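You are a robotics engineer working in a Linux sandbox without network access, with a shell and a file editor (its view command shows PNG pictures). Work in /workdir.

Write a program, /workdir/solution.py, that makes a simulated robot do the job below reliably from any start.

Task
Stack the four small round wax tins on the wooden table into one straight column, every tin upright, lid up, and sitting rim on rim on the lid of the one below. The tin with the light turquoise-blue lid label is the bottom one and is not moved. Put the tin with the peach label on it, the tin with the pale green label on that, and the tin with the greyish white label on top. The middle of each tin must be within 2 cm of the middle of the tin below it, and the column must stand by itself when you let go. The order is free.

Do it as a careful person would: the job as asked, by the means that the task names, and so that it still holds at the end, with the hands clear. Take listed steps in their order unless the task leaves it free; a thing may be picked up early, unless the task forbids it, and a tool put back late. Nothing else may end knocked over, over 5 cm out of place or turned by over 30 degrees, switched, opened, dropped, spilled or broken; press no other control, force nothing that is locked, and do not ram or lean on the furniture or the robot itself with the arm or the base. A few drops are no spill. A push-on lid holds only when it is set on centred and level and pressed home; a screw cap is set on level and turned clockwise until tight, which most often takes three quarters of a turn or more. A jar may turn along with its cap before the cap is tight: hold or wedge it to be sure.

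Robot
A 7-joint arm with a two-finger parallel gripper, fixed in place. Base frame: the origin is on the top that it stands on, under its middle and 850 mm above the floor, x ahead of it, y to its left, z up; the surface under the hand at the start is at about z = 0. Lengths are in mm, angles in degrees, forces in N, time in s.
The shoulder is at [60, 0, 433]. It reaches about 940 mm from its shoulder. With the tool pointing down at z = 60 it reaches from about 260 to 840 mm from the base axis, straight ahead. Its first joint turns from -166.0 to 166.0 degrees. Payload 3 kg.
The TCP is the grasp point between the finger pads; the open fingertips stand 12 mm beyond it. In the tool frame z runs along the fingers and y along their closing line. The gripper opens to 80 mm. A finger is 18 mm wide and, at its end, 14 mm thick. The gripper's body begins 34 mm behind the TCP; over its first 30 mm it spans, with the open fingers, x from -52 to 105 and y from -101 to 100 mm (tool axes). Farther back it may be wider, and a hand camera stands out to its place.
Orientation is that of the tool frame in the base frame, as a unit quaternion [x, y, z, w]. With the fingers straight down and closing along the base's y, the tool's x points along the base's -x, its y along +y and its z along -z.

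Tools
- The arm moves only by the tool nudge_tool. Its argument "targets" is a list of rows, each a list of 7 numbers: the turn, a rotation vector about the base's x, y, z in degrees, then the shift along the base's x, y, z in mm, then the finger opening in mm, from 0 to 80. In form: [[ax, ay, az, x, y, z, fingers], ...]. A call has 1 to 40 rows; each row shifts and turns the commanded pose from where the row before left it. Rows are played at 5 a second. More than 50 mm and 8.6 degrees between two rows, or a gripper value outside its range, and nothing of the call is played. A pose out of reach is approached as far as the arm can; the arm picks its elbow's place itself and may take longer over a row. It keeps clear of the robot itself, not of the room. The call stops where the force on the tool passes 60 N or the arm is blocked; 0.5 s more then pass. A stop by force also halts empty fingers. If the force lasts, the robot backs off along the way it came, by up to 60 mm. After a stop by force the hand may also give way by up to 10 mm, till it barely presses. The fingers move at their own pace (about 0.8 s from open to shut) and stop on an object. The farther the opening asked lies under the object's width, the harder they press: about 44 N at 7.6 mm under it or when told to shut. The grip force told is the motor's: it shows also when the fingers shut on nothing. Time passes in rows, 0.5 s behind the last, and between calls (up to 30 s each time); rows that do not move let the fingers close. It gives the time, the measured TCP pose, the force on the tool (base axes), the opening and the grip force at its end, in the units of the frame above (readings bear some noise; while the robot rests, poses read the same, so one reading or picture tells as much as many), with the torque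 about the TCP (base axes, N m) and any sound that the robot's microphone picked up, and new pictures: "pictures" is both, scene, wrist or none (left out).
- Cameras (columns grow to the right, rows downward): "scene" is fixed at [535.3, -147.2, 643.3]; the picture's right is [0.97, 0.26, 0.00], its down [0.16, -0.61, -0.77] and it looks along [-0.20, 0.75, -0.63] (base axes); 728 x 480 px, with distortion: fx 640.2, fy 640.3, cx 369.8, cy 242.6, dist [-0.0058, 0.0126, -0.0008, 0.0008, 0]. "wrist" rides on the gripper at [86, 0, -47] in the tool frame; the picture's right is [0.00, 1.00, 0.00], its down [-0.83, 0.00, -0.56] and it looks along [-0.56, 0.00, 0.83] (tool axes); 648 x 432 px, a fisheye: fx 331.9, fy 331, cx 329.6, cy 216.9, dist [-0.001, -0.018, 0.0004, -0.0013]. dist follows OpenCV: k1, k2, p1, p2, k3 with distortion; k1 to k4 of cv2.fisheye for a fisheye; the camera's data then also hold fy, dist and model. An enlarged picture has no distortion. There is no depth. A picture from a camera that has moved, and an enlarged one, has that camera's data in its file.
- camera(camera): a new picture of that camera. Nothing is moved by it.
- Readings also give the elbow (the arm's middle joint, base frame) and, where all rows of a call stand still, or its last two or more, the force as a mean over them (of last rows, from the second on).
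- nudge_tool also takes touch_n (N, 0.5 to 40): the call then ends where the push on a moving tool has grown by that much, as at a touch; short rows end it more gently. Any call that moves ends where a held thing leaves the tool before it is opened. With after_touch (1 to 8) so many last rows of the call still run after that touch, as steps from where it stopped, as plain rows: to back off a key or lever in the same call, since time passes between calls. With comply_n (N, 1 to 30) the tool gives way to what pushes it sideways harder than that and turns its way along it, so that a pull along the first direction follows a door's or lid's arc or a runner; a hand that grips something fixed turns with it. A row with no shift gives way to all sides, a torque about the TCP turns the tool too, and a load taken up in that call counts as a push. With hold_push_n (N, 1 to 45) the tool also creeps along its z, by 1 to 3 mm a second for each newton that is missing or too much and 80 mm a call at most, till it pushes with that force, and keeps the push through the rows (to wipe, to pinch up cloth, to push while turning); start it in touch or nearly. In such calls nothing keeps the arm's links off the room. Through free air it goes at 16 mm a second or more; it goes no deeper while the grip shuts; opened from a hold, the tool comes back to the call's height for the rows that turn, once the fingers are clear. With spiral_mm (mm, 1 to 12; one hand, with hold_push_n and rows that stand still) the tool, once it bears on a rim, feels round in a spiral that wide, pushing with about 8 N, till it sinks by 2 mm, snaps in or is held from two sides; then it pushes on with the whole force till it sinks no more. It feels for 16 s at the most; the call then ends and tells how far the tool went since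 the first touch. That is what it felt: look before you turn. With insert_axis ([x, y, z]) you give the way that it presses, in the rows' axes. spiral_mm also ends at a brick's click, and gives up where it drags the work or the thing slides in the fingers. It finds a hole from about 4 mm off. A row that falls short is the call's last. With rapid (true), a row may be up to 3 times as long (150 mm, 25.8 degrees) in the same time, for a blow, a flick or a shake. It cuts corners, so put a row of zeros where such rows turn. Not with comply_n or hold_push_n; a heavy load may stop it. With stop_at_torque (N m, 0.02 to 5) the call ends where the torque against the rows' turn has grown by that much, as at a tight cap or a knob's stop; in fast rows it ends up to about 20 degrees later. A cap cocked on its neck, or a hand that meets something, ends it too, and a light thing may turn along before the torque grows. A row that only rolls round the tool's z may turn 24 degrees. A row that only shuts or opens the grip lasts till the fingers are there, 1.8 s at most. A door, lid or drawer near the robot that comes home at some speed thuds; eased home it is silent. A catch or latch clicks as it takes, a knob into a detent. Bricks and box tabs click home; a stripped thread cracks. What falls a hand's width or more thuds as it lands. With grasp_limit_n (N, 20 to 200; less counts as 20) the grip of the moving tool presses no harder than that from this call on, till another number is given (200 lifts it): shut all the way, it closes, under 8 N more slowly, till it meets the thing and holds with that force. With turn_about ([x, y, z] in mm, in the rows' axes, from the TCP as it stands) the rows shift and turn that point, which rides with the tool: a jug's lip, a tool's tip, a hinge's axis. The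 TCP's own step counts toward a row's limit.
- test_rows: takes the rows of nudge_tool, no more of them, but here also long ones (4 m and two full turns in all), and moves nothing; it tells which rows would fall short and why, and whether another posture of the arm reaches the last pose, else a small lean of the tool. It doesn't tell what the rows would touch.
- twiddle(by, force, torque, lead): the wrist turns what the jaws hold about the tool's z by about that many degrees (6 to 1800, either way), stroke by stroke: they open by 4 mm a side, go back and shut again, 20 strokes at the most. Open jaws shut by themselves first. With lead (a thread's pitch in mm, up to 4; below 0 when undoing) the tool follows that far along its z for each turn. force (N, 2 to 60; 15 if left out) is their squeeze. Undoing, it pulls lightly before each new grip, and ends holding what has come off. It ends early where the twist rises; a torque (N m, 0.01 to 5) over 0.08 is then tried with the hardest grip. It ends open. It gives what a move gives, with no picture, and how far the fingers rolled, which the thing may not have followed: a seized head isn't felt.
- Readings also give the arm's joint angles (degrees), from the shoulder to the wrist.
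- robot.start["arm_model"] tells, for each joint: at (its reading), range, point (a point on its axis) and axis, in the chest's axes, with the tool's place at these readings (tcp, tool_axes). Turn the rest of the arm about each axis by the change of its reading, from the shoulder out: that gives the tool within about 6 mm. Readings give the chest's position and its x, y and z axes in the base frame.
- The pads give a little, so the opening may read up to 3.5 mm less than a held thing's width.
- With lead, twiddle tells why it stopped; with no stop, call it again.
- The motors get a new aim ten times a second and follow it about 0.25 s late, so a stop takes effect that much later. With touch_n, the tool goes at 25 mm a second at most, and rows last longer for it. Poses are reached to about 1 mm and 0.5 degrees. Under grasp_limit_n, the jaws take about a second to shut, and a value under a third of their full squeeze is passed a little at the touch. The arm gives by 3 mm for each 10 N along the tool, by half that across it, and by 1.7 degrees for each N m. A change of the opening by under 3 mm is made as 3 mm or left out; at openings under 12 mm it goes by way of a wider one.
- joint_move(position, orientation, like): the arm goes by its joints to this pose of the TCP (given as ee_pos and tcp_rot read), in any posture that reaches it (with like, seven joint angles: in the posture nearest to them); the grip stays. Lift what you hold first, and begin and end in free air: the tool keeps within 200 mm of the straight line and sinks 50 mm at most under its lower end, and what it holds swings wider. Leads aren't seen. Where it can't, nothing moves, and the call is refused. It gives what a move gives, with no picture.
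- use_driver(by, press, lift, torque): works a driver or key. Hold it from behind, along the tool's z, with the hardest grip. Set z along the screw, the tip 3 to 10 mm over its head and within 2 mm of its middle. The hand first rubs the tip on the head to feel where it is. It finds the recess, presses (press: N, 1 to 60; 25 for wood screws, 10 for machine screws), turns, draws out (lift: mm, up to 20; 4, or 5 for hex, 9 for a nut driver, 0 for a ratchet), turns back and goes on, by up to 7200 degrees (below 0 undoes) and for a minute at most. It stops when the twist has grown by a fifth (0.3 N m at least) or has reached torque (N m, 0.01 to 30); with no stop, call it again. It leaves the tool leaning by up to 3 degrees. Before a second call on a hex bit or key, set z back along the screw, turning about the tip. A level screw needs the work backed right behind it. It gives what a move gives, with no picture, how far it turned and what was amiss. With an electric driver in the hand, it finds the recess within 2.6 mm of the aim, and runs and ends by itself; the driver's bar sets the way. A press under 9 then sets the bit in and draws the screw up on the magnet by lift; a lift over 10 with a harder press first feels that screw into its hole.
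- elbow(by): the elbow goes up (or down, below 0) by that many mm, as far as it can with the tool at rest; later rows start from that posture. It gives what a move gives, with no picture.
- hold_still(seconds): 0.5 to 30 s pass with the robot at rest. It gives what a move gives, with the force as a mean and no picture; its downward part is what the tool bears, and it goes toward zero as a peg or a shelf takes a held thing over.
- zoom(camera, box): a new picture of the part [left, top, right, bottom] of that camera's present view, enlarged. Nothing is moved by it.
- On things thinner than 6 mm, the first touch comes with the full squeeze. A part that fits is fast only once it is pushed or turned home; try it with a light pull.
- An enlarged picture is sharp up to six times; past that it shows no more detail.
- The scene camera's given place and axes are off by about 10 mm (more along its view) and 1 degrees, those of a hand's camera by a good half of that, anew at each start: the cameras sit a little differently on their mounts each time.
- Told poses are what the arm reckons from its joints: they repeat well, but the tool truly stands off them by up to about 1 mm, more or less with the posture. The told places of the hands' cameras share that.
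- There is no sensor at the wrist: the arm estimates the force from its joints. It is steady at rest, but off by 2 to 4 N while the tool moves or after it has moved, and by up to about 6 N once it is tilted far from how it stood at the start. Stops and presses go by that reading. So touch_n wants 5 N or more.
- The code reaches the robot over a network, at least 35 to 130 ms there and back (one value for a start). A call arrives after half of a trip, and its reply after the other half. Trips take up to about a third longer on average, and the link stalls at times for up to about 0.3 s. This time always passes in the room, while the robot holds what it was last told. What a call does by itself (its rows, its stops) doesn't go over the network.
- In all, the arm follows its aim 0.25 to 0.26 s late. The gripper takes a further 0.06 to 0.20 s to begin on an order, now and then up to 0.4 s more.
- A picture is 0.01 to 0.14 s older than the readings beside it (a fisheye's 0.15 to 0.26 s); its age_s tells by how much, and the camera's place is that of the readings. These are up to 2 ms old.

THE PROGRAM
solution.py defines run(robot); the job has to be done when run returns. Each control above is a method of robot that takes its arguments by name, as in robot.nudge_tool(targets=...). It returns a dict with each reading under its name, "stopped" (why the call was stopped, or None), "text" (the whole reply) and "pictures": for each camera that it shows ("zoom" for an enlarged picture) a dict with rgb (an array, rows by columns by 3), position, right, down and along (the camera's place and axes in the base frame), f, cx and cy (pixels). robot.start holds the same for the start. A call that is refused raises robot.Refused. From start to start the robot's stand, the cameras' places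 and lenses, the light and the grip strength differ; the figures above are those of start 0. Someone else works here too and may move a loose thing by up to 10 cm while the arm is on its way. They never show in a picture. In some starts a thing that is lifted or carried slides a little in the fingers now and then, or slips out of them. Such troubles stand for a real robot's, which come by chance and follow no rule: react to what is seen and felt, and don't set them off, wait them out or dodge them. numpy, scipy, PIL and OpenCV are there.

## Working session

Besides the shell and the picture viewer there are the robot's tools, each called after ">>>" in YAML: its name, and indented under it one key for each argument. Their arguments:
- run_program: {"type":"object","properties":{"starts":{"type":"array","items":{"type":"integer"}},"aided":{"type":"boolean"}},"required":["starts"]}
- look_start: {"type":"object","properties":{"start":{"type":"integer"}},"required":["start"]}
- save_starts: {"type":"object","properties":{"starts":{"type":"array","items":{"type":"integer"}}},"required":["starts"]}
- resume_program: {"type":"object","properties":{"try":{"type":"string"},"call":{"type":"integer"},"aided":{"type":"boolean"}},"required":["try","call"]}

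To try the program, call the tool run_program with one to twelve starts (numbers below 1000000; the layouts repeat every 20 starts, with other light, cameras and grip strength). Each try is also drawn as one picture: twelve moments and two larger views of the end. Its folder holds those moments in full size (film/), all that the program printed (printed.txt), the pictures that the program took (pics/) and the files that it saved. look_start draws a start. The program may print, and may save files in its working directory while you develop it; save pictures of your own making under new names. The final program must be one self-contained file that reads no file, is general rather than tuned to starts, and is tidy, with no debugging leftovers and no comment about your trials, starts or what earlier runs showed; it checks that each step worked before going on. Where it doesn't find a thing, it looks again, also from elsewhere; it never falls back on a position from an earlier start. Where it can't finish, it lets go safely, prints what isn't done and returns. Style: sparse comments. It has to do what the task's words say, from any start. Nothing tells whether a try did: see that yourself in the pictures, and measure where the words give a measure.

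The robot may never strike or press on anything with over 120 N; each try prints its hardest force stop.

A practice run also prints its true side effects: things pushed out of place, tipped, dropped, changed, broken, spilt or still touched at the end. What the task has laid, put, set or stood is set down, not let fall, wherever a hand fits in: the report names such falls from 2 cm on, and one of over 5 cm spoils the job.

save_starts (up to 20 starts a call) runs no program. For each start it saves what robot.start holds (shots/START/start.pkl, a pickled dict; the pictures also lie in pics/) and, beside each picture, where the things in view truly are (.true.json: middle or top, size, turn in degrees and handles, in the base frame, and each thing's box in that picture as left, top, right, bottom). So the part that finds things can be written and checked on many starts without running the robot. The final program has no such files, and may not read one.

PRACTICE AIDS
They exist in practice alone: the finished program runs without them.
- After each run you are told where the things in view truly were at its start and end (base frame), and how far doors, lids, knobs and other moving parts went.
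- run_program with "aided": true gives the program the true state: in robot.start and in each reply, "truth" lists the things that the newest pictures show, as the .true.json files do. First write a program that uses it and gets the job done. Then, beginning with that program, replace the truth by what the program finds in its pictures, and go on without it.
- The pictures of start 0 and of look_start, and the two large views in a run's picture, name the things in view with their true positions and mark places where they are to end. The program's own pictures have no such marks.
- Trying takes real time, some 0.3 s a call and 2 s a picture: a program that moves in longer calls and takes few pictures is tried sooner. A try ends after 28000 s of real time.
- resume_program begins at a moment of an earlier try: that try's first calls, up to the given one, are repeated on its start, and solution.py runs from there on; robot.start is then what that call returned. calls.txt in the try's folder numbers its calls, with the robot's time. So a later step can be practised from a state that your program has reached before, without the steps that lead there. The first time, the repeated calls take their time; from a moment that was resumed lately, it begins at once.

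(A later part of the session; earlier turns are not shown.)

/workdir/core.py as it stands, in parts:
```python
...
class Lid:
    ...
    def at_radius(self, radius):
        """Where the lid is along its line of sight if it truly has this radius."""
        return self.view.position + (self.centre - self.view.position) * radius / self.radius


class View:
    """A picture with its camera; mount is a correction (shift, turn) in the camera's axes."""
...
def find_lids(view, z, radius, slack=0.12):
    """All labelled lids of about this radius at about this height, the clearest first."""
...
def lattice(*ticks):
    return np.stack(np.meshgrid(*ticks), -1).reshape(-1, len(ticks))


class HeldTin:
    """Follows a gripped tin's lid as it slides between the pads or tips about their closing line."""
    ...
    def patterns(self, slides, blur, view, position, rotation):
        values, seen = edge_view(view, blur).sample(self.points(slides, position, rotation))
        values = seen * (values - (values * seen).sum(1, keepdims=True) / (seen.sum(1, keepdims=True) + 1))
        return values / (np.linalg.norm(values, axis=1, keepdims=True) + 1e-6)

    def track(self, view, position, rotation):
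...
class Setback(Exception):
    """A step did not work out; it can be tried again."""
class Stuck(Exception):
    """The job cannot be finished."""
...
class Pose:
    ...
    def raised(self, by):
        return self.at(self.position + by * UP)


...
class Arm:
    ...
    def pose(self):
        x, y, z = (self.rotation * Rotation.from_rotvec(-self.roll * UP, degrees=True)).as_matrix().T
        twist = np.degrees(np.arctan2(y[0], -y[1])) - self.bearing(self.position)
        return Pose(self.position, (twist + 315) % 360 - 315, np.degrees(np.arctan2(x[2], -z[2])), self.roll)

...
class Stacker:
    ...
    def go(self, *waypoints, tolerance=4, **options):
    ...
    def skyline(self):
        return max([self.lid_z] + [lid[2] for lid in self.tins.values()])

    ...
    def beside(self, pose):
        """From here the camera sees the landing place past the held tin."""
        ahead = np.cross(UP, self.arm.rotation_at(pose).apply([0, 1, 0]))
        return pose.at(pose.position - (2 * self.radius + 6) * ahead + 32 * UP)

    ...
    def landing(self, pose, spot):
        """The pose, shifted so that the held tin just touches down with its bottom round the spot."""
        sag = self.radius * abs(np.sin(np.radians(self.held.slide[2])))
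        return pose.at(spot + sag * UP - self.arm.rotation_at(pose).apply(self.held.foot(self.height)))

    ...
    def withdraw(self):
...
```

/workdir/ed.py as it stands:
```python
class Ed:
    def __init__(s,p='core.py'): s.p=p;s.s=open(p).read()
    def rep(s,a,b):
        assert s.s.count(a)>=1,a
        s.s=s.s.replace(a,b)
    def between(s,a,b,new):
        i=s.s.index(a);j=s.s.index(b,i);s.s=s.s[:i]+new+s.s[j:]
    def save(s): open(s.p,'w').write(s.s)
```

View /tmp/m.png

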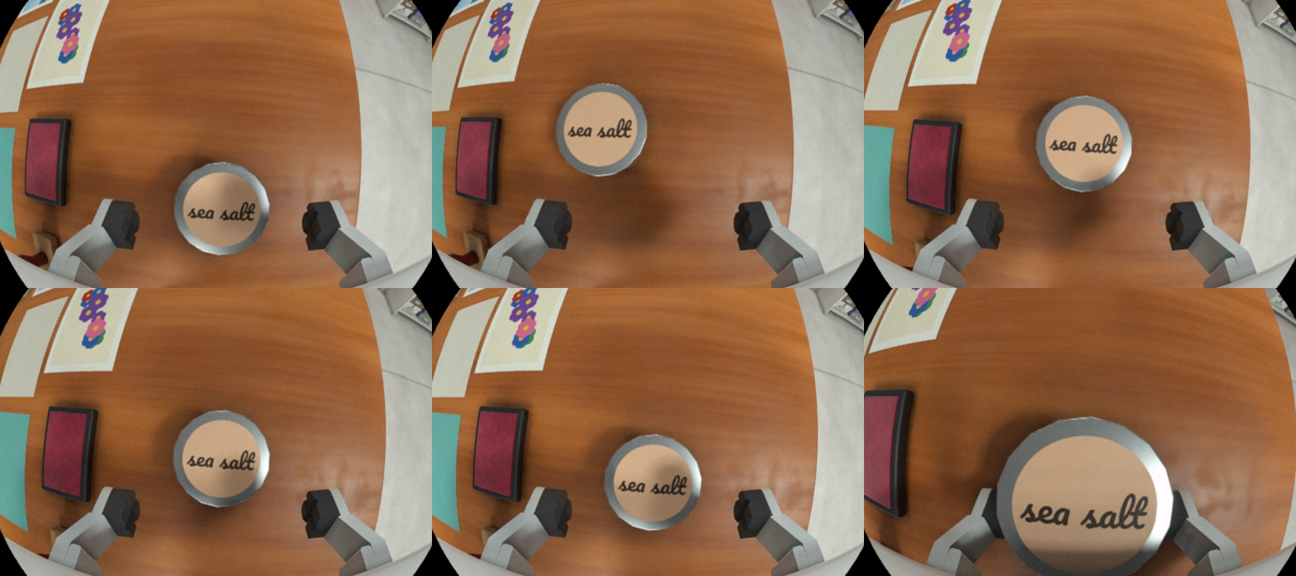

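```bash
cd /workdir && cat runs/020_start221/pics/092_wrist.json; cat > t11.py <<'E'
import pickle,json,numpy as np,core,time
from PIL import Image
from core import *
np.set_printoptions(precision=2,suppress=True,linewidth=160)
st=pickle.load(open('runs/021_start221/log.pkl','rb'))[0][2]
w=st['pictures']['wrist'];R0=Rotation.from_quat(st['tcp_rot'])
A=R0.inv().as_matrix()@np.array([w['right'],w['down'],w['along']]).T;c=R0.inv().apply(np.array(w['position'])-st['ee_pos'])
cal=[l for l in open('runs/021_start221/trace.txt') if l.startswith('calib')][0];print(cal)
import re
v=[float(x) for x in re.findall(r'-?\d+\.?\d*',cal.split(']',1)[1])];mount=np.array(v[:6]);lz,rad=v[6:]
def load(k):
    j=json.load(open(f'runs/020_start221/pics/{k}_wrist.json'));p=dict(w);p.update({a:j[a] for a in ('position','right','down','along')})
    p['rgb']=np.array(Image.open(f'runs/020_start221/pics/{k}_wrist.png').convert('RGB'))
    R=Rotation.from_matrix(np.array([p['right'],p['down'],p['along']]).T@A.T)
    return View(p,mount),np.array(p['position'])-R.apply(c),R
lid=find_lids(load('088')[0],lz,rad)[0].at_radius(rad)
h=HeldTin('white',lid,rad,*load('092'));print(lid,h.lid)
h.track(*load('097'))
now=load('097')
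trials=lattice(np.arange(-25,26,2.5),np.arange(-30,16,2.5),np.arange(-48,49,4))
for blur, step in ((5, 1.2), (3, 0.7), (2, 0.4), (1, 0.3), (1, 0)):
    wanted = h.patterns(np.zeros((1, 3)), blur, *h.first)[0]
    match = h.patterns(trials, blur, *now) @ wanted
    best = trials[np.argsort(-match)[:30]]
    trials = (best[:, None] + step * lattice(*[[-1, 0, 1]] * 3) * [1, 1, 2]).reshape(-1, 3)
print(best[0],match.max())
E
python t11.py
```

```text
{"position": [285.9, 273.7, 88.0], "right": [-0.8623, -0.5064, 0.0041], "down": [-0.4773, 0.8153, 0.328], "along": [-0.1694, 0.2809, -0.9447], "f": 331.9, "cx": 329.6, "cy": 216.9, "fy": 331.0, "dist": [-0.001, -0.018, 0.0004, -0.0013], "model": "fisheye", "age_s": 0.18}calib [5, 5, 5, 4] [-2.59 -5.71  7.74  0.62 -0.01 -0.13] 37.01333067960918 33.22253195209568

[250.8  333.25  35.71] [  4.46   0.   -15.67]
   slide [ -4.9 -17.6 -24.2] 0.51
[  1.8 -29.6   5.4] 0.879244029546698
```

```bash
cd /workdir && python - <<'E'
from ed import Ed
e=Ed()
e.rep('''        shifts = np.arange(-15, 16, 2.5)
        trials = lattice(shifts, shifts, np.arange(-36, 37, 4))
''','''        trials = lattice(np.arange(-15, 16, 2.5), np.arange(-30, 11, 2.5), np.arange(-36, 37, 4))
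''')
e.rep('best = trials[np.argsort(-match)[:12]]','best = trials[np.argsort(-match)[:20]]')
e.rep('''        z = self.skyline() + 55
''','''        z = self.skyline() + 55 - (self.held.slide[1] if self.held else 0)
''')
e.rep('''        self.go(self.landing(pose, lid).raised(15), step=25)
''','''        pose = self.landing(pose, lid)
        self.go(self.beside(pose), pose.raised(15), step=25)
''')
e.save()
E
python t11.py; cat core.py dev_tail.py > solution.py
```

```text
calib [5, 5, 5, 4] [-2.59 -5.71  7.74  0.62 -0.01 -0.13] 37.01333067960918 33.22253195209568

[250.8  333.25  35.71] [  4.46   0.   -15.67]
   slide [  1.4 -29.3   4.4] 0.75
[  1.8 -29.6   5.4] 0.879244029546698
```

>>> run_program:
  starts: [224,225,226,227,228,229,230,232,233,236,238,241]

```text
start 224: the program ran to its end; ended at 129 s after 81 calls; force stops 0; side effects: none; picture: runs/022_start224/film.png
truly, at the start (base frame, mm): candle tin middle [536.0, 579.0, 19.0], turned -43.0 degrees; candle tin middle [411.0, 491.0, 19.0], turned -43.0 degrees; candle tin middle [330.0, 361.0, 19.0], turned -43.0 degrees; candle tin middle [219.0, 287.0, 19.0], turned -43.0 degrees
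truly, at the end (base frame, mm): candle tin middle [411.0, 490.0, 61.0], turned -154.0 degrees; candle tin middle [411.0, 491.0, 19.0], turned -43.0 degrees; candle tin middle [411.0, 490.0, 103.0], turned 33.0 degrees; candle tin middle [412.0, 489.0, 145.0], turned 10.0 degrees; thanks stamp middle [336.0, 644.0, 32.0], turned 47.0 degrees; fine liner middle [218.0, 521.0, 3.0], turned 47.0 degrees; open ink pad middle [411.0, 724.0, 4.0], turned 47.0 degrees; note pad middle [118.0, 602.0, 4.0], turned 47.0 degrees; plain card middle [289.0, 784.0, -2.0], its own corners [[277.0, 694.0, -2.0], [378.0, 802.0, -2.0], [302.0, 874.0, -2.0], [200.0, 766.0, -2.0]], 100% lying open
truly, parts that move: embosser crank turns from 0 (shut) to 1440 (open) degrees: 0 at the start, 0 to 0 on the way, 0 at the end

start 225: the program ran to its end; ended at 132 s after 77 calls; force stops 0; side effects: none; picture: runs/022_start225/film.png
truly, at the start (base frame, mm): candle tin middle [16.0, -826.0, 12.0], turned -179.0 degrees; candle tin middle [42.0, -675.0, 12.0], turned -179.0 degrees; candle tin middle [9.0, -526.0, 12.0], turned -179.0 degrees; candle tin middle [36.0, -395.0, 12.0], turned -179.0 degrees; badge shell middle [338.0, -313.0, -2.0], turned -179.0 degrees; pin back middle [270.0, -314.0, -2.0], turned -179.0 degrees; badge parts tray middle [305.0, -349.0, 0.0], turned -179.0 degrees; badge shell middle [340.0, -383.0, -2.0], turned -179.0 degrees; pin back middle [272.0, -384.0, -2.0], turned -149.0 degrees; brass eyelet middle [313.0, -196.0, -3.0], turned -179.0 degrees; brass eyelet middle [349.0, -196.0, -3.0], turned -179.0 degrees; eyelet tray middle [331.0, -178.0, -3.0], turned -179.0 degrees; brass eyelet middle [312.0, -160.0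, -3.0], turned -179.0 degrees; brass eyelet middle [348.0, -160.0, -3.0], turned -179.0 degrees; gift tag middle [201.0, -181.0, -9.0], its own corners [[150.0, -147.0, -9.0], [152.0, -217.0, -9.0], [252.0, -215.0, -9.0], [250.0, -145.0, -9.0]], 100% lying open; badge press ram middle [584.0, -322.0, 97.0], slid to -0.0 (shut 0.0, open 48.0)
truly, at the end (base frame, mm): candle tin middle [43.0, -675.0, 54.0], turned 78.0 degrees; candle tin middle [42.0, -675.0, 12.0], turned -179.0 degrees; candle tin middle [42.0, -675.0, 96.0], turned -115.0 degrees; candle tin middle [40.0, -674.0, 138.0], turned -162.0 degrees; thanks stamp middle [204.0, -731.0, 25.0], turned -89.0 degrees; fine liner middle [201.0, -561.0, -4.0], turned -89.0 degrees; open ink pad middle [206.0, -841.0, -3.0], turned -89.0 degrees; note pad middle [329.0, -548.0, -3.0], turned -89.0 degrees; plain card middle [335.0, -798.0, -9.0], its own corners [[281.0, -725.0, -9.0], [285.0, -873.0, -9.0], [390.0, -871.0, -9.0], [386.0, -723.0, -9.0]], 100% lying open
truly, parts that move: badge press ram slides from 0 (shut) to 48 (open) mm: -0 at the start, -0 to -0 on the way, -0 at the end; embosser crank turns from 0 (shut) to 1440 (open) degrees: 0 at the start, 0 to 0 on the way, 0 at the end

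start 226: the program ran to its end; ended at 142 s after 82 calls; force stops 0; side effects: none; picture: runs/022_start226/film.png
truly, at the start (base frame, mm): candle tin middle [625.0, 552.0, 16.0], turned -47.0 degrees; candle tin middle [495.0, 472.0, 16.0], turned -47.0 degrees; candle tin middle [404.0, 349.0, 16.0], turned -47.0 degrees; candle tin middle [288.0, 283.0, 16.0], turned -47.0 degrees; fine liner middle [304.0, 517.0, 1.0], turned 43.0 degrees; pin back middle [125.0, 454.0, 2.0], turned -17.0 degrees; note pad middle [210.0, 605.0, 1.0], turned 43.0 degrees; pin back middle [73.0, 407.0, 2.0], turned -47.0 degrees; badge parts tray middle [76.0, 455.0, 4.0], turned -47.0 degrees; thanks stamp middle [431.0, 631.0, 29.0], turned 43.0 degrees; badge shell middle [79.0, 504.0, 2.0], turned -47.0 degrees; badge shell middle [27.0, 457.0, 2.0], turned -47.0 degrees; gift tag middle [18.0, 267.0, -5.0], its own corners [[26.0, 206.0, -5.0], [78.0, 254.0, -5.0], [10.0, 327.0, -5.0], [-41.0, 280.0, -5.0]], 100% lying open
truly, at the end (base frame, mm): candle tin middle [497.0, 471.0, 58.0], turned -136.0 degrees; candle tin middle [495.0, 472.0, 16.0], turned -46.0 degrees; candle tin middle [499.0, 471.0, 100.0], turned 39.0 degrees; candle tin middle [500.0, 471.0, 142.0], turned -19.0 degrees; thanks stamp middle [431.0, 631.0, 29.0], turned 43.0 degrees; fine liner middle [304.0, 517.0, 1.0], turned 43.0 degrees; open ink pad middle [512.0, 705.0, 2.0], turned 43.0 degrees; note pad middle [210.0, 605.0, 1.0], turned 43.0 degrees; plain card middle [394.0, 774.0, -5.0], its own corners [[375.0, 685.0, -5.0], [485.0, 785.0, -5.0], [414.0, 863.0, -5.0], [304.0, 763.0, -5.0]], 100% lying open
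truly, parts that move: embosser crank turns from 0 (shut) to 1440 (open) degrees: 0 at the start, 0 to 0 on the way, 0 at the end; embosser folder turns from 0 (shut) to 100 (open) degrees: -0 at the start, -0 to -0 on the way, -0 at the end

start 227: the program ran to its end; ended at 147 s after 92 calls; force stops 0; side effects: none; picture: runs/022_start227/film.png
truly, at the start (base frame, mm): candle tin middle [10.0, -773.0, 18.0], turned -178.0 degrees; candle tin middle [34.0, -622.0, 18.0], turned -178.0 degrees; candle tin middle [-1.0, -473.0, 18.0], turned -178.0 degrees; candle tin middle [24.0, -342.0, 18.0], turned -178.0 degrees; fine liner middle [191.0, -506.0, 2.0], turned -88.0 degrees; thanks stamp middle [196.0, -676.0, 31.0], turned -88.0 degrees
truly, at the end (base frame, mm): candle tin middle [34.0, -622.0, 60.0], turned -172.0 degrees; candle tin middle [34.0, -622.0, 18.0], turned -178.0 degrees; candle tin middle [34.0, -622.0, 101.0], turned -68.0 degrees; candle tin middle [34.0, -622.0, 143.0], turned -84.0 degrees; thanks stamp middle [196.0, -676.0, 31.0], turned -88.0 degrees; fine liner middle [191.0, -506.0, 2.0], turned -88.0 degrees; open ink pad middle [200.0, -786.0, 3.0], turned -88.0 degrees; note pad middle [320.0, -492.0, 3.0], turned -88.0 degrees; plain card middle [329.0, -741.0, -3.0], its own corners [[274.0, -669.0, -3.0], [279.0, -817.0, -3.0], [384.0, -813.0, -3.0], [379.0, -666.0, -3.0]], 100% lying open
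truly, parts that move: embosser crank turns from 0 (shut) to 1440 (open) degrees: 0 at the start, 0 to 0 on the way, 0 at the end

start 228: the program ran to its end; ended at 129 s after 77 calls; force stops 0; side effects: none; picture: runs/022_start228/film.png
truly, at the start (base frame, mm): candle tin middle [637.0, 532.0, 18.0], turned -48.0 degrees; candle tin middle [505.0, 455.0, 18.0], turned -48.0 degrees; candle tin middle [414.0, 332.0, 18.0], turned -48.0 degrees; candle tin middle [297.0, 268.0, 18.0], turned -48.0 degrees; badge shell middle [90.0, 491.0, 4.0], turned -48.0 degrees; badge parts tray middle [87.0, 443.0, 6.0], turned -48.0 degrees; badge shell middle [38.0, 445.0, 4.0], turned -48.0 degrees; pin back middle [136.0, 441.0, 4.0], turned -18.0 degrees; pin back middle [83.0, 394.0, 4.0], turned -48.0 degrees; badge press ram middle [-115.0, 638.0, 103.0], slid to -0.0 (shut 0.0, open 48.0); note pad middle [223.0, 591.0, 3.0], turned 42.0 degrees; brass eyelet middle [-58.0, 377.0, 3.0], turned -48.0 degrees; brass eyelet middle [-34.0, 350.0, 3.0], turned -48.0 degrees; eyelet tray middle [-60.0, 352.0, 3.0], turned -48.0 degrees; brass eyelet middle [-85.0, 353.0, 3.0], turned -48.0 degrees; brass eyelet middle [-61.0, 326.0, 3.0], turned -48.0 degrees
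truly, at the end (base frame, mm): candle tin middle [505.0, 453.0, 60.0], turned -151.0 degrees; candle tin middle [506.0, 455.0, 18.0], turned -48.0 degrees; candle tin middle [505.0, 453.0, 102.0], turned 29.0 degrees; candle tin middle [504.0, 451.0, 144.0], turned -6.0 degrees; thanks stamp middle [444.0, 614.0, 31.0], turned 42.0 degrees; fine liner middle [316.0, 501.0, 2.0], turned 42.0 degrees; open ink pad middle [526.0, 687.0, 3.0], turned 42.0 degrees; note pad middle [223.0, 591.0, 3.0], turned 42.0 degrees; plain card middle [409.0, 757.0, -3.0], its own corners [[389.0, 669.0, -3.0], [499.0, 768.0, -3.0], [429.0, 846.0, -3.0], [319.0, 747.0, -3.0]], 100% lying open
truly, parts that move: badge press ram slides from 0 (shut) to 48 (open) mm: -0 at the start, -0 to -0 on the way, -0 at the end; embosser crank turns from 0 (shut) to 1440 (open) degrees: 0 at the start, 0 to 0 on the way, 0 at the end

start 229: the program ran to its end; ended at 131 s after 77 calls; force stops 0; side effects: none; picture: runs/022_start229/film.png
truly, at the start (base frame, mm): candle tin middle [578.0, 495.0, 19.0], turned -50.0 degrees; candle tin middle [443.0, 422.0, 19.0], turned -50.0 degrees; candle tin middle [348.0, 302.0, 19.0], turned -50.0 degrees; candle tin middle [229.0, 242.0, 19.0], turned -50.0 degrees
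truly, at the end (base frame, mm): candle tin middle [443.0, 421.0, 61.0], turned -166.0 degrees; candle tin middle [443.0, 422.0, 19.0], turned -50.0 degrees; candle tin middle [444.0, 420.0, 103.0], turned 11.0 degrees; candle tin middle [444.0, 419.0, 145.0], turned 2.0 degrees; thanks stamp middle [387.0, 583.0, 32.0], turned 40.0 degrees; fine liner middle [255.0, 474.0, 4.0], turned 40.0 degrees; open ink pad middle [471.0, 653.0, 5.0], turned 40.0 degrees; note pad middle [165.0, 567.0, 4.0], turned 40.0 degrees; plain card middle [357.0, 727.0, -1.0], its own corners [[334.0, 640.0, -1.0], [447.0, 735.0, -1.0], [380.0, 815.0, -1.0], [266.0, 720.0, -1.0]], 100% lying open
truly, parts that move: embosser crank turns from 0 (shut) to 1440 (open) degrees: 0 at the start, 0 to 0 on the way, 0 at the end

start 230: the program ran to its end; ended at 127 s after 86 calls; force stops 0; side effects: none; picture: runs/022_start230/film.png
truly, at the start (base frame, mm): candle tin middle [692.0, 567.0, 13.0], turned -50.0 degrees; candle tin middle [558.0, 494.0, 13.0], turned -50.0 degrees; candle tin middle [463.0, 374.0, 13.0], turned -50.0 degrees; candle tin middle [344.0, 313.0, 13.0], turned -50.0 degrees
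truly, at the end (base frame, mm): candle tin middle [560.0, 495.0, 55.0], turned -41.0 degrees; candle tin middle [559.0, 493.0, 13.0], turned -50.0 degrees; candle tin middle [560.0, 495.0, 97.0], turned -48.0 degrees; candle tin middle [561.0, 495.0, 139.0], turned -54.0 degrees; thanks stamp middle [501.0, 655.0, 26.0], turned 40.0 degrees; fine liner middle [370.0, 546.0, -2.0], turned 40.0 degrees; open ink pad middle [585.0, 726.0, -1.0], turned 40.0 degrees; note pad middle [280.0, 638.0, -2.0], turned 40.0 degrees; plain card middle [471.0, 799.0, -7.0], its own corners [[448.0, 711.0, -7.0], [561.0, 807.0, -7.0], [493.0, 887.0, -7.0], [380.0, 792.0, -7.0]], 100% lying open
truly, parts that move: embosser crank turns from 0 (shut) to 1440 (open) degrees: 0 at the start, 0 to 0 on the way, 0 at the end

start 232: the program ran to its end; ended at 151 s after 90 calls; force stops 0; side effects: none; picture: runs/022_start232/film.png
truly, at the start (base frame, mm): candle tin middle [839.0, 2.0, 15.0], turned -87.0 degrees; candle tin middle [687.0, 24.0, 15.0], turned -87.0 degrees; candle tin middle [539.0, -15.0, 15.0], turned -87.0 degrees; candle tin middle [408.0, 8.0, 15.0], turned -87.0 degrees; note pad middle [551.0, 306.0, 0.0], turned 3.0 degrees; pin back middle [389.0, 243.0, 1.0], turned -57.0 degrees; badge shell middle [385.0, 311.0, 1.0], turned -87.0 degrees; fine liner middle [568.0, 178.0, -1.0], turned 3.0 degrees; badge parts tray middle [352.0, 275.0, 3.0], turned -87.0 degrees; pin back middle [319.0, 239.0, 1.0], turned -87.0 degrees; badge shell middle [315.0, 307.0, 1.0], turned -87.0 degrees; thanks stamp middle [738.0, 187.0, 28.0], turned 3.0 degrees; embosser crank middle [755.0, 419.0, 69.0], turned to 0.0 degrees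 (shut 0.0, open 1440.0); embosser folder middle [607.0, 534.0, 47.0], turned to -0.0 degrees (shut 0.0, open 100.0); embosser sled middle [608.0, 535.0, 39.0], slid to 0.0 (shut 0.0, open 280.0); badge press ram middle [316.0, 553.0, 100.0], slid to -0.0 (shut 0.0, open 48.0)
truly, at the end (base frame, mm): candle tin middle [687.0, 23.0, 57.0], turned 170.0 degrees; candle tin middle [687.0, 24.0, 15.0], turned -87.0 degrees; candle tin middle [687.0, 22.0, 99.0], turned 1.0 degrees; candle tin middle [687.0, 21.0, 141.0], turned -26.0 degrees; thanks stamp middle [738.0, 187.0, 28.0], turned 3.0 degrees; fine liner middle [568.0, 178.0, -1.0], turned 3.0 degrees; open ink pad middle [848.0, 193.0, 0.0], turned 3.0 degrees; note pad middle [551.0, 306.0, 0.0], turned 3.0 degrees; plain card middle [800.0, 321.0, -6.0], its own corners [[729.0, 264.0, -6.0], [877.0, 272.0, -6.0], [871.0, 377.0, -6.0], [724.0, 369.0, -6.0]], 100% lying open
truly, parts that move: embosser crank turns from 0 (shut) to 1440 (open) degrees: 0 at the start, 0 to 0 on the way, 0 at the end; embosser folder turns from 0 (shut) to 100 (open) degrees: -0 at the start, -0 to -0 on the way, -0 at the end; embosser sled slides from 0 (shut) to 280 (open) mm: 0 at the start, 0 to 0 on the way, 0 at the end; badge press ram slides from 0 (shut) to 48 (open) mm: -0 at the start, -0 to -0 on the way, -0 at the end; stamps drawer slides from 0 (shut) to 336 (open) mm: 0 at the start, 0 to 0 on the way, 0 at the end

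start 233: the program ran to its end; ended at 130 s after 76 calls; force stops 0; side effects: none; picture: runs/022_start233/film.png
truly, at the start (base frame, mm): candle tin middle [908.0, 86.0, 11.0], turned -84.0 degrees; candle tin middle [756.0, 100.0, 11.0], turned -84.0 degrees; candle tin middle [609.0, 55.0, 11.0], turned -84.0 degrees; candle tin middle [477.0, 72.0, 11.0], turned -84.0 degrees; brass eyelet middle [257.0, 333.0, -3.0], turned -84.0 degrees; brass eyelet middle [254.0, 369.0, -3.0], turned -84.0 degrees; brass eyelet middle [222.0, 329.0, -3.0], turned -84.0 degrees; eyelet tray middle [238.0, 349.0, -4.0], turned -84.0 degrees; brass eyelet middle [218.0, 365.0, -3.0], turned -84.0 degrees; badge shell middle [372.0, 367.0, -3.0], turned -84.0 degrees; pin back middle [378.0, 299.0, -3.0], turned -84.0 degrees; gift tag middle [251.0, 220.0, -9.0], its own corners [[221.0, 166.0, -9.0], [291.0, 174.0, -9.0], [281.0, 273.0, -9.0], [211.0, 266.0, -9.0]], 100% lying open; badge parts tray middle [410.0, 336.0, -1.0], turned -84.0 degrees; badge shell middle [441.0, 374.0, -3.0], turned -84.0 degrees; pin back middle [448.0, 306.0, -3.0], turned -54.0 degrees; gift tag middle [151.0, 210.0, -9.0], its own corners [[122.0, 156.0, -9.0], [191.0, 163.0, -9.0], [181.0, 263.0, -9.0], [111.0, 256.0, -9.0]], 100% lying open
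truly, at the end (base frame, mm): candle tin middle [756.0, 100.0, 53.0], turned 174.0 degrees; candle tin middle [756.0, 100.0, 11.0], turned -84.0 degrees; candle tin middle [756.0, 99.0, 95.0], turned -6.0 degrees; candle tin middle [757.0, 99.0, 137.0], turned -85.0 degrees; thanks stamp middle [799.0, 266.0, 24.0], turned 6.0 degrees; fine liner middle [629.0, 249.0, -4.0], turned 6.0 degrees; open ink pad middle [908.0, 277.0, -3.0], turned 6.0 degrees; note pad middle [607.0, 377.0, -4.0], turned 6.0 degrees; plain card middle [855.0, 402.0, -9.0], its own corners [[787.0, 342.0, -9.0], [934.0, 357.0, -9.0], [924.0, 462.0, -9.0], [777.0, 447.0, -9.0]], 100% lying open
truly, parts that move: embosser crank turns from 0 (shut) to 1440 (open) degrees: 0 at the start, 0 to 0 on the way, 0 at the end

start 236: the program ran to its end; ended at 166 s after 111 calls; force stops 0; side effects: none; picture: runs/022_start236/film.png
truly, at the start (base frame, mm): candle tin middle [577.0, 660.0, 12.0], turned -40.0 degrees; candle tin middle [458.0, 564.0, 12.0], turned -40.0 degrees; candle tin middle [385.0, 430.0, 12.0], turned -40.0 degrees; candle tin middle [279.0, 349.0, 12.0], turned -40.0 degrees
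truly, at the end (base frame, mm): candle tin middle [458.0, 564.0, 54.0], turned -141.0 degrees; candle tin middle [458.0, 564.0, 12.0], turned -40.0 degrees; candle tin middle [459.0, 563.0, 96.0], turned 34.0 degrees; candle tin middle [459.0, 563.0, 138.0], turned -43.0 degrees; thanks stamp middle [373.0, 713.0, 25.0], turned 50.0 degrees; fine liner middle [263.0, 582.0, -3.0], turned 50.0 degrees; open ink pad middle [443.0, 797.0, -2.0], turned 50.0 degrees; note pad middle [158.0, 657.0, -3.0], turned 50.0 degrees; plain card middle [318.0, 849.0, -8.0], its own corners [[311.0, 759.0, -8.0], [405.0, 873.0, -8.0], [325.0, 940.0, -8.0], [230.0, 826.0, -8.0]], 100% lying open
truly, parts that move: embosser crank turns from 0 (shut) to 1440 (open) degrees: 0 at the start, 0 to 0 on the way, 0 at the end

start 238: the program ran to its end; ended at 123 s after 76 calls; force stops 0; side effects: none; picture: runs/022_start238/film.png
truly, at the start (base frame, mm): candle tin middle [550.0, 680.0, 16.0], turned -39.0 degrees; candle tin middle [433.0, 581.0, 16.0], turned -39.0 degrees; candle tin middle [363.0, 446.0, 16.0], turned -39.0 degrees; candle tin middle [258.0, 363.0, 16.0], turned -39.0 degrees; badge shell middle [18.0, 549.0, 2.0], turned -39.0 degrees; badge parts tray middle [22.0, 500.0, 4.0], turned -39.0 degrees; badge shell middle [-26.0, 494.0, 2.0], turned -39.0 degrees; pin back middle [71.0, 506.0, 2.0], turned -9.0 degrees; pin back middle [27.0, 452.0, 2.0], turned -39.0 degrees; badge press ram middle [-209.0, 660.0, 102.0], slid to -0.0 (shut 0.0, open 48.0); note pad middle [132.0, 669.0, 1.0], turned 51.0 degrees; brass eyelet middle [-110.0, 412.0, 2.0], turned -39.0 degrees; brass eyelet middle [-82.0, 389.0, 2.0],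 turned -39.0 degrees; eyelet tray middle [-107.0, 386.0, 1.0], turned -39.0 degrees; brass eyelet middle [-133.0, 383.0, 2.0], turned -39.0 degrees; brass eyelet middle [-105.0, 361.0, 2.0], turned -39.0 degrees
truly, at the end (base frame, mm): candle tin middle [434.0, 581.0, 58.0], turned -141.0 degrees; candle tin middle [433.0, 582.0, 16.0], turned -39.0 degrees; candle tin middle [435.0, 580.0, 100.0], turned 37.0 degrees; candle tin middle [436.0, 579.0, 142.0], turned -44.0 degrees; thanks stamp middle [346.0, 728.0, 29.0], turned 51.0 degrees; fine liner middle [238.0, 596.0, 1.0], turned 51.0 degrees; open ink pad middle [414.0, 814.0, 2.0], turned 51.0 degrees; note pad middle [132.0, 669.0, 1.0], turned 51.0 degrees; plain card middle [288.0, 864.0, -4.0], its own corners [[283.0, 773.0, -4.0], [375.0, 889.0, -4.0], [293.0, 955.0, -4.0], [201.0, 839.0, -4.0]], 100% lying open
truly, parts that move: badge press ram slides from 0 (shut) to 48 (open) mm: -0 at the start, -0 to -0 on the way, -0 at the end; embosser crank turns from 0 (shut) to 1440 (open) degrees: 0 at the start, 0 to 0 on the way, 0 at the end; stamps drawer slides from 0 (shut) to 336 (open) mm: 0 at the start, 0 to 0 on the way, 0 at the end

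start 241: the program ran to its end; ended at 142 s after 91 calls; force stops 0; side effects: none; picture: runs/022_start241/film.png
truly, at the start (base frame, mm): candle tin middle [559.0, 634.0, 17.0], turned -42.0 degrees; candle tin middle [437.0, 542.0, 17.0], turned -42.0 degrees; candle tin middle [360.0, 410.0, 17.0], turned -42.0 degrees; candle tin middle [252.0, 332.0, 17.0], turned -42.0 degrees; fine liner middle [244.0, 566.0, 1.0], turned 48.0 degrees; pin back middle [72.0, 485.0, 3.0], turned -12.0 degrees; note pad middle [141.0, 644.0, 2.0], turned 48.0 degrees; badge shell middle [21.0, 530.0, 3.0], turned -42.0 degrees; badge parts tray middle [23.0, 481.0, 5.0], turned -42.0 degrees; pin back middle [25.0, 432.0, 3.0], turned -42.0 degrees; thanks stamp middle [357.0, 693.0, 30.0], turned 48.0 degrees; badge shell middle [-26.0, 478.0, 3.0], turned -42.0 degrees; embosser crank middle [205.0, 868.0, 71.0], turned to 0.0 degrees (shut 0.0, open 1440.0); gift tag middle [-15.0, 288.0, -4.0], its own corners [[-1.0, 228.0, -4.0], [46.0, 281.0, -4.0], [-29.0, 347.0, -4.0], [-75.0, 295.0, -4.0]], 100% lying open; brass eyelet middle [-87.0, 375.0, 2.0], turned -42.0 degrees; plain card middle [307.0, 831.0, -4.0], its own corners [[297.0, 741.0, -4.0], [395.0, 852.0, -4.0], [316.0, 922.0, -4.0], [218.0, 811.0, -4.0]], 100% lying open
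truly, at the end (base frame, mm): candle tin middle [437.0, 542.0, 59.0], turned -147.0 degrees; candle tin middle [437.0, 542.0, 17.0], turned -42.0 degrees; candle tin middle [435.0, 542.0, 101.0], turned 32.0 degrees; candle tin middle [434.0, 541.0, 143.0], turned -31.0 degrees; thanks stamp middle [357.0, 693.0, 30.0], turned 48.0 degrees; fine liner middle [244.0, 566.0, 1.0], turned 48.0 degrees; open ink pad middle [430.0, 775.0, 2.0], turned 48.0 degrees; note pad middle [141.0, 644.0, 2.0], turned 48.0 degrees; plain card middle [307.0, 831.0, -4.0], its own corners [[297.0, 741.0, -4.0], [395.0, 852.0, -4.0], [316.0, 922.0, -4.0], [218.0, 811.0, -4.0]], 100% lying open
truly, parts that move: embosser crank turns from 0 (shut) to 1440 (open) degrees: 0 at the start, 0 to 0 on the way, 0 at the end; stamps drawer slides from 0 (shut) to 336 (open) mm: 0 at the start, 0 to 0 on the way, 0 at the end
```

```bash
cd /workdir && python summ2.py '022_*'
```

```text
== 022_start224
#20    saw peach [548.12 479.73  39.1 ] 0.57 0.03 True was [535.14 579.94  39.82]
== 022_start225
== 022_start226
#27    slide [ 0.1  0.7 11. ] 0.73
#29    slide [ 0.3  0.7 11.2] 0.75
#46    slide [-0.3 -0.5  9.2] 0.8
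#48    slide [-0.4 -0.8  9.4] 0.8
#58    saw white [200.04 260.69  35.62] 1.0 0.02 True was [289.31 284.35  37.79]
== 022_start227
#22 Trying again: the fingers did not close on the middle of the peach tin
== 022_start228
== 022_start229
== 022_start230
#22    saw peach [651.78 488.19  33.44] 1.0 0.01 True was [691.47 569.41  32.61]
#26 grasp peach [651.12, 486.07,  20.76]), twist=0, lean=15, roll=0.0) 5 -50
 #30 test_rows would fall short: row 5, 6, 7 (row 5: the arm is stretched; short by 9.0 mm and 12.0 degrees; another posture of the arm reaches the last pose)
 #31 test_rows would fall short: row 6, 7 (row 6: the arm is stretched; short by 11.0 mm and 12.0 degrees; another posture of the arm reaches the last pose)
 #32 test_rows would fall short: row 5, 6, 7, 8, 9 (row 5: the arm is stretched; short by 4.0 mm and 7.0 degrees; another posture of the arm reaches the last pose)
== 022_start232
#41 Trying again: the fingers did not close on the middle of the green tin
== 022_start233
== 022_start236
#38    saw green [345.37 480.35  32.32] 0.83 0.03 True was [384.24 429.26  31.78]
 #49 t=72.4 n=22 p=[350.0, 486.8, 128.5] F=[1.0, -1.0, 0.2] w=30.9/0.1 q=[60, 38, -1, 110, 4, 47, 6] {'heard': 'thud', 'stopped in row 8': 'the held thing left the tool; the commanded pose is now the measured one'}
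#49 Trying again: the green tin slipped out of the fingers
 #64 t=92.2 n=20 p=[349.4, 485.9, 129.0] F=[1.0, -1.3, 0.1] w=0.0/23.8 q=[60, 38, 0, 110, -1, 47, -4] {'stopped in row 8': 'the held thing left the tool; the commanded pose is now the measured one'}
#64 Trying again: the green tin slipped out of the fingers
== 022_start238
== 022_start241
 #26 t=34.1 n=21 p=[554.3, 631.7, 91.5] F=[2.3, -1.3, -0.3] w=12.9/0.0 q=[38, 70, 19, 67, -34, 27, -159] {'stopped in row 5': 'the held thing left the tool; the commanded pose is now the measured one'}
#26 Trying again: the peach tin slipped out of the fingers
#60    slide [-0.1 -0.8  3.6] 0.93
#62    slide [-0.2 -0.9  3.8] 0.91
#67 placed green [-2.93  0.13 41.91]
```

```bash
cd /workdir && cat > dev_back.py <<'E'


_slide = Stacker.check_slide
def check_slide(self, picture):
    _slide(self, picture)
    done = self.__dict__.setdefault('done', [])
    colour = self.held.colour
    if done.count(colour) < (2 if colour != 'peach' else 1):
        done.append(colour)
        self.__dict__.setdefault('all', []).extend(self.vacated)
        self.vacated = self.all[:1] if done.count(colour) == 2 else list(self.all)
        raise Setback("DEV forced put back")
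Stacker.check_slide = check_slide
E
cat core.py dev_back.py dev_tail.py > solution.py
```

```text
(no output)
```

>>> run_program:
  starts: [1,5,9,16]
  aided: true

```text
start 1: the program ran to its end; ended at 303 s after 173 calls; force stops 0; side effects: none; picture: runs/023_start1/film.png
truly, at the start (base frame, mm): candle tin middle [559.0, 634.0, 17.0], turned -42.0 degrees; candle tin middle [437.0, 542.0, 17.0], turned -42.0 degrees; candle tin middle [360.0, 410.0, 17.0], turned -42.0 degrees; candle tin middle [252.0, 332.0, 17.0], turned -42.0 degrees; fine liner middle [243.0, 566.0, 1.0], turned 48.0 degrees; thanks stamp middle [357.0, 693.0, 30.0], turned 48.0 degrees; pin back middle [72.0, 485.0, 3.0], turned -12.0 degrees; note pad middle [141.0, 644.0, 2.0], turned 48.0 degrees; pin back middle [25.0, 433.0, 3.0], turned -42.0 degrees; badge parts tray middle [23.0, 481.0, 5.0], turned -42.0 degrees; badge shell middle [21.0, 530.0, 3.0], turned -42.0 degrees; badge shell middle [-26.0, 478.0, 3.0], turned -42.0 degrees; open ink pad middle [430.0, 775.0, 2.0], turned 48.0 degrees; embosser crank middle [205.0, 868.0, 71.0], turned to 0.0 degrees (shut 0.0, open 1440.0); plain card middle [306.0, 831.0, -4.0], its own corners [[297.0, 741.0, -4.0], [395.0, 852.0, -4.0], [316.0, 922.0, -4.0], [218.0, 811.0, -4.0]], 100% lying open; gift tag middle [-15.0, 288.0, -4.0], its own corners [[-1.0, 228.0, -4.0], [46.0, 281.0, -4.0], [-29.0, 347.0, -4.0], [-75.0, 295.0, -4.0]], 100% lying open
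truly, at the end (base frame, mm): candle tin middle [437.0, 542.0, 59.0], turned -158.0 degrees; candle tin middle [438.0, 542.0, 17.0], turned -42.0 degrees; candle tin middle [437.0, 541.0, 101.0], turned 9.0 degrees; candle tin middle [436.0, 541.0, 143.0], turned -47.0 degrees; thanks stamp middle [357.0, 693.0, 30.0], turned 48.0 degrees; fine liner middle [243.0, 566.0, 1.0], turned 48.0 degrees; open ink pad middle [430.0, 775.0, 2.0], turned 48.0 degrees; note pad middle [141.0, 644.0, 2.0], turned 48.0 degrees; plain card middle [306.0, 831.0, -4.0], its own corners [[297.0, 741.0, -4.0], [395.0, 852.0, -4.0], [316.0, 922.0, -4.0], [218.0, 811.0, -4.0]], 100% lying open
truly, parts that move: embosser crank turns from 0 (shut) to 1440 (open) degrees: 0 at the start, 0 to 0 on the way, 0 at the end

start 5: the program ran to its end; ended at 308 s after 168 calls; force stops 0; side effects: none; picture: runs/023_start5/film.png
truly, at the start (base frame, mm): candle tin middle [16.0, -826.0, 12.0], turned -179.0 degrees; candle tin middle [42.0, -675.0, 12.0], turned -179.0 degrees; candle tin middle [9.0, -526.0, 12.0], turned -179.0 degrees; candle tin middle [36.0, -395.0, 12.0], turned -179.0 degrees; pin back middle [271.0, -385.0, -2.0], turned -149.0 degrees; fine liner middle [201.0, -561.0, -4.0], turned -89.0 degrees; pin back middle [270.0, -315.0, -2.0], turned -179.0 degrees; badge parts tray middle [305.0, -349.0, 0.0], turned -179.0 degrees; badge shell middle [339.0, -383.0, -2.0], turned -179.0 degrees; note pad middle [329.0, -548.0, -3.0], turned -89.0 degrees; badge shell middle [338.0, -313.0, -2.0], turned -179.0 degrees; thanks stamp middle [204.0, -731.0, 25.0], turned -89.0 degrees; gift tag middle [201.0, -181.0, -9.0], its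 own corners [[150.0, -147.0, -9.0], [151.0, -217.0, -9.0], [251.0, -215.0, -9.0], [250.0, -145.0, -9.0]], 100% lying open; brass eyelet middle [313.0, -196.0, -3.0], turned -179.0 degrees; brass eyelet middle [349.0, -196.0, -3.0], turned -179.0 degrees; eyelet tray middle [331.0, -178.0, -3.0], turned -179.0 degrees
truly, at the end (base frame, mm): candle tin middle [42.0, -675.0, 54.0], turned 78.0 degrees; candle tin middle [42.0, -675.0, 12.0], turned -179.0 degrees; candle tin middle [41.0, -675.0, 96.0], turned -145.0 degrees; candle tin middle [39.0, -675.0, 138.0], turned -177.0 degrees; thanks stamp middle [204.0, -731.0, 25.0], turned -89.0 degrees; fine liner middle [201.0, -561.0, -4.0], turned -89.0 degrees; open ink pad middle [206.0, -841.0, -3.0], turned -89.0 degrees; note pad middle [329.0, -548.0, -3.0], turned -89.0 degrees; plain card middle [335.0, -798.0, -9.0], its own corners [[281.0, -725.0, -9.0], [284.0, -873.0, -9.0], [389.0, -871.0, -9.0], [386.0, -723.0, -9.0]], 100% lying open
truly, parts that move: embosser crank turns from 0 (shut) to 1440 (open) degrees: 0 at the start, 0 to 0 on the way, 0 at the end

start 9: the program ran to its end; ended at 309 s after 175 calls; force stops 0; side effects: none; picture: runs/023_start9/film.png
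truly, at the start (base frame, mm): candle tin middle [578.0, 495.0, 19.0], turned -50.0 degrees; candle tin middle [443.0, 422.0, 19.0], turned -50.0 degrees; candle tin middle [348.0, 302.0, 19.0], turned -50.0 degrees; candle tin middle [229.0, 242.0, 19.0], turned -50.0 degrees; fine liner middle [255.0, 474.0, 4.0], turned 40.0 degrees; pin back middle [73.0, 420.0, 5.0], turned -20.0 degrees; thanks stamp middle [387.0, 583.0, 32.0], turned 40.0 degrees; pin back middle [20.0, 375.0, 5.0], turned -50.0 degrees; note pad middle [165.0, 567.0, 4.0], turned 40.0 degrees; badge parts tray middle [25.0, 423.0, 7.0], turned -50.0 degrees; badge shell middle [30.0, 472.0, 5.0], turned -50.0 degrees; badge shell middle [-24.0, 427.0, 5.0], turned -50.0 degrees
truly, at the end (base frame, mm): candle tin middle [444.0, 421.0, 61.0], turned -167.0 degrees; candle tin middle [443.0, 422.0, 19.0], turned -50.0 degrees; candle tin middle [444.0, 421.0, 103.0], turned -21.0 degrees; candle tin middle [445.0, 420.0, 145.0], turned -16.0 degrees; thanks stamp middle [387.0, 583.0, 32.0], turned 40.0 degrees; fine liner middle [255.0, 474.0, 4.0], turned 40.0 degrees; open ink pad middle [471.0, 653.0, 5.0], turned 40.0 degrees; note pad middle [165.0, 567.0, 4.0], turned 40.0 degrees; plain card middle [357.0, 727.0, -1.0], its own corners [[334.0, 640.0, -1.0], [447.0, 735.0, -1.0], [380.0, 815.0, -1.0], [266.0, 720.0, -1.0]], 100% lying open
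truly, parts that move: embosser crank turns from 0 (shut) to 1440 (open) degrees: 0 at the start, 0 to 0 on the way, 0 at the end; stamps drawer slides from 0 (shut) to 336 (open) mm: 65.3 at the start, 65.3 to 65.3 on the way, 65.3 at the end

start 16: the program ran to its end; ended at 305 s after 165 calls; force stops 0; side effects: none; picture: runs/023_start16/film.png
truly, at the start (base frame, mm): candle tin middle [577.0, 660.0, 12.0], turned -40.0 degrees; candle tin middle [458.0, 564.0, 12.0], turned -40.0 degrees; candle tin middle [385.0, 430.0, 12.0], turned -40.0 degrees; candle tin middle [279.0, 349.0, 12.0], turned -40.0 degrees
truly, at the end (base frame, mm): candle tin middle [458.0, 564.0, 54.0], turned -142.0 degrees; candle tin middle [458.0, 564.0, 12.0], turned -40.0 degrees; candle tin middle [457.0, 563.0, 96.0], turned 7.0 degrees; candle tin middle [458.0, 562.0, 138.0], turned -28.0 degrees; thanks stamp middle [373.0, 713.0, 25.0], turned 50.0 degrees; fine liner middle [263.0, 582.0, -3.0], turned 50.0 degrees; open ink pad middle [443.0, 797.0, -2.0], turned 50.0 degrees; note pad middle [158.0, 657.0, -3.0], turned 50.0 degrees; plain card middle [318.0, 849.0, -8.0], its own corners [[311.0, 759.0, -8.0], [405.0, 873.0, -8.0], [325.0, 940.0, -8.0], [230.0, 826.0, -8.0]], 100% lying open
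truly, parts that move: embosser crank turns from 0 (shut) to 1440 (open) degrees: 0 at the start, 0 to 0 on the way, 0 at the end
```

```bash
cd /workdir && python summ2.py '023_*'
```

```text
== 023_start1
#27 Trying again: DEV forced put back
#57    saw green [352.86 357.42  37.48] 1.0 0.01 True was [359.55 409.9   38.22]
#69 Trying again: DEV forced put back
#88 Trying again: DEV forced put back
#125 Trying again: DEV forced put back
#144    slide [-0.5 -1.5  1. ] 0.87
#144 Trying again: DEV forced put back
== 023_start16
#26 Trying again: DEV forced put back
#61 Trying again: DEV forced put back
#80 Trying again: DEV forced put back
#91 grasp green [556.6 , 634.64,  15.63]), twist=-15, lean=20, roll=0.0) 8 -18
#117 Trying again: DEV forced put back
#136 Trying again: DEV forced put back
#146 grasp white [556.82, 635.15,  19.61]), twist=-15, lean=15, roll=0.0) 7 -10
== 023_start5
#27 Trying again: DEV forced put back
#64 Trying again: DEV forced put back
#83 Trying again: DEV forced put back
#120 Trying again: DEV forced put back
#139 Trying again: DEV forced put back
#149 grasp white [  17.69, -805.09,   17.32]), twist=0, lean=15, roll=0.0) 14 -10
== 023_start9
#27 Trying again: DEV forced put back
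#64 Trying again: DEV forced put back
#83 Trying again: DEV forced put back
#121 Trying again: DEV forced put back
#140 Trying again: DEV forced put back
```

```bash
cd /workdir && python - <<'E'
from ed import Ed
e=Ed()
e.rep('self.dropped','self.lost')
e.rep('job.dropped','job.lost')
e.rep('''        self.lost = None

    # ---- getting''','''        self.lost = None  # the colour of a tin that has to be looked for

    # ---- getting''')
e.rep('''        raise Stuck(f"the {colour} tin is nowhere''','''        self.lost = colour
        raise Stuck(f"the {colour} tin is nowhere''')
e.rep('''unconfirmed'}.")
    job.withdraw()''','''unconfirmed'}.")
    finally:
        job.withdraw()''')
e.save()
E
grep -v '# DEV' core.py > solution.py; python -m py_compile solution.py; awk 'length>120' solution.py; grep -n "DEV\|truth\|pickle\|start [0-9]" solution.py; grep -n "#" solution.py; wc -l solution.py; tail -32 solution.py
```

```text
13:# Label hues in neutral light, as log(red / green) and log(blue / green).
17:# How far a tin may sit off the one below: the task's 20 mm, less the error of seeing.
20:# Some lean lets the camera see the held lid; more lean gives more reach.
22:# Boxes round the open fingertips, fingers, body and camera, in the tool frame.
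25:# The forearm as a box, from the wrist: toward the elbow, to the left, and across both.
27:# The outer corner of an open fingertip, in the tool frame.
29:# Corners of the raised plate that is part of the robot's base.
33:# ---------------------------------------------------------------- seeing
259:        self.slide = np.zeros(3)  # mm ahead, mm up, degrees of tip
297:# ---------------------------------------------------------------- moving
463:# ---------------------------------------------------------------- the job
472:        self.lid_z = ROUGH_HEIGHT  # of a tin that stands on the table
474:        self.tins = {}  # colour: the middle of its lid, as last seen
475:        self.vacated = []  # places on the table that tins were taken from
476:        self.blocked = []  # grasps that met something on the way down
477:        self.strokes = 0  # made to draw a far tin nearer
479:        self.lost = None  # the colour of a tin that has to be looked for
481:    # ---- getting about
575:    # ---- finding the tins
683:    # ---- handling the tins
839:            # A tin that sits visibly off centre is set again, but not for ever.
882 solution.py
                    self.inspect_column()
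                colour = self.next_tin(tolerance)
                if not colour:
                    return
                self.pick(colour)
                self.place(colour)
            except (Setback, self.robot.Refused) as trouble:
                print(f"Trying again: {trouble}")
        raise Stuck("too many setbacks")

    def withdraw(self):
        try:
            self.free_hand()
        except (Setback, self.robot.Refused) as trouble:
            print(f"Letting go on the spot: {trouble}")
            if self.held:
                self.arm.move(self.arm.pose.at_height(self.lid_z - self.height), step=4, touch_n=8)
            self.arm.grip(Arm.OPEN)
        here = self.arm.pose
        self.arm.move(here.at_height(max(here.position[2], self.lid_z + 260)))


def run(robot):
    job = Stacker(robot)
    try:
        job.work()
        print("The four tins stand in one column.")
    except Stuck as trouble:
        left = [colour for colour in ORDER[1:] if colour == job.lost or not job.seated(colour, LEEWAY)]
        print(f"Not done: {trouble}. Not stacked: {', '.join(left) or 'none, but the column is unconfirmed'}.")
    finally:
        job.withdraw()
```

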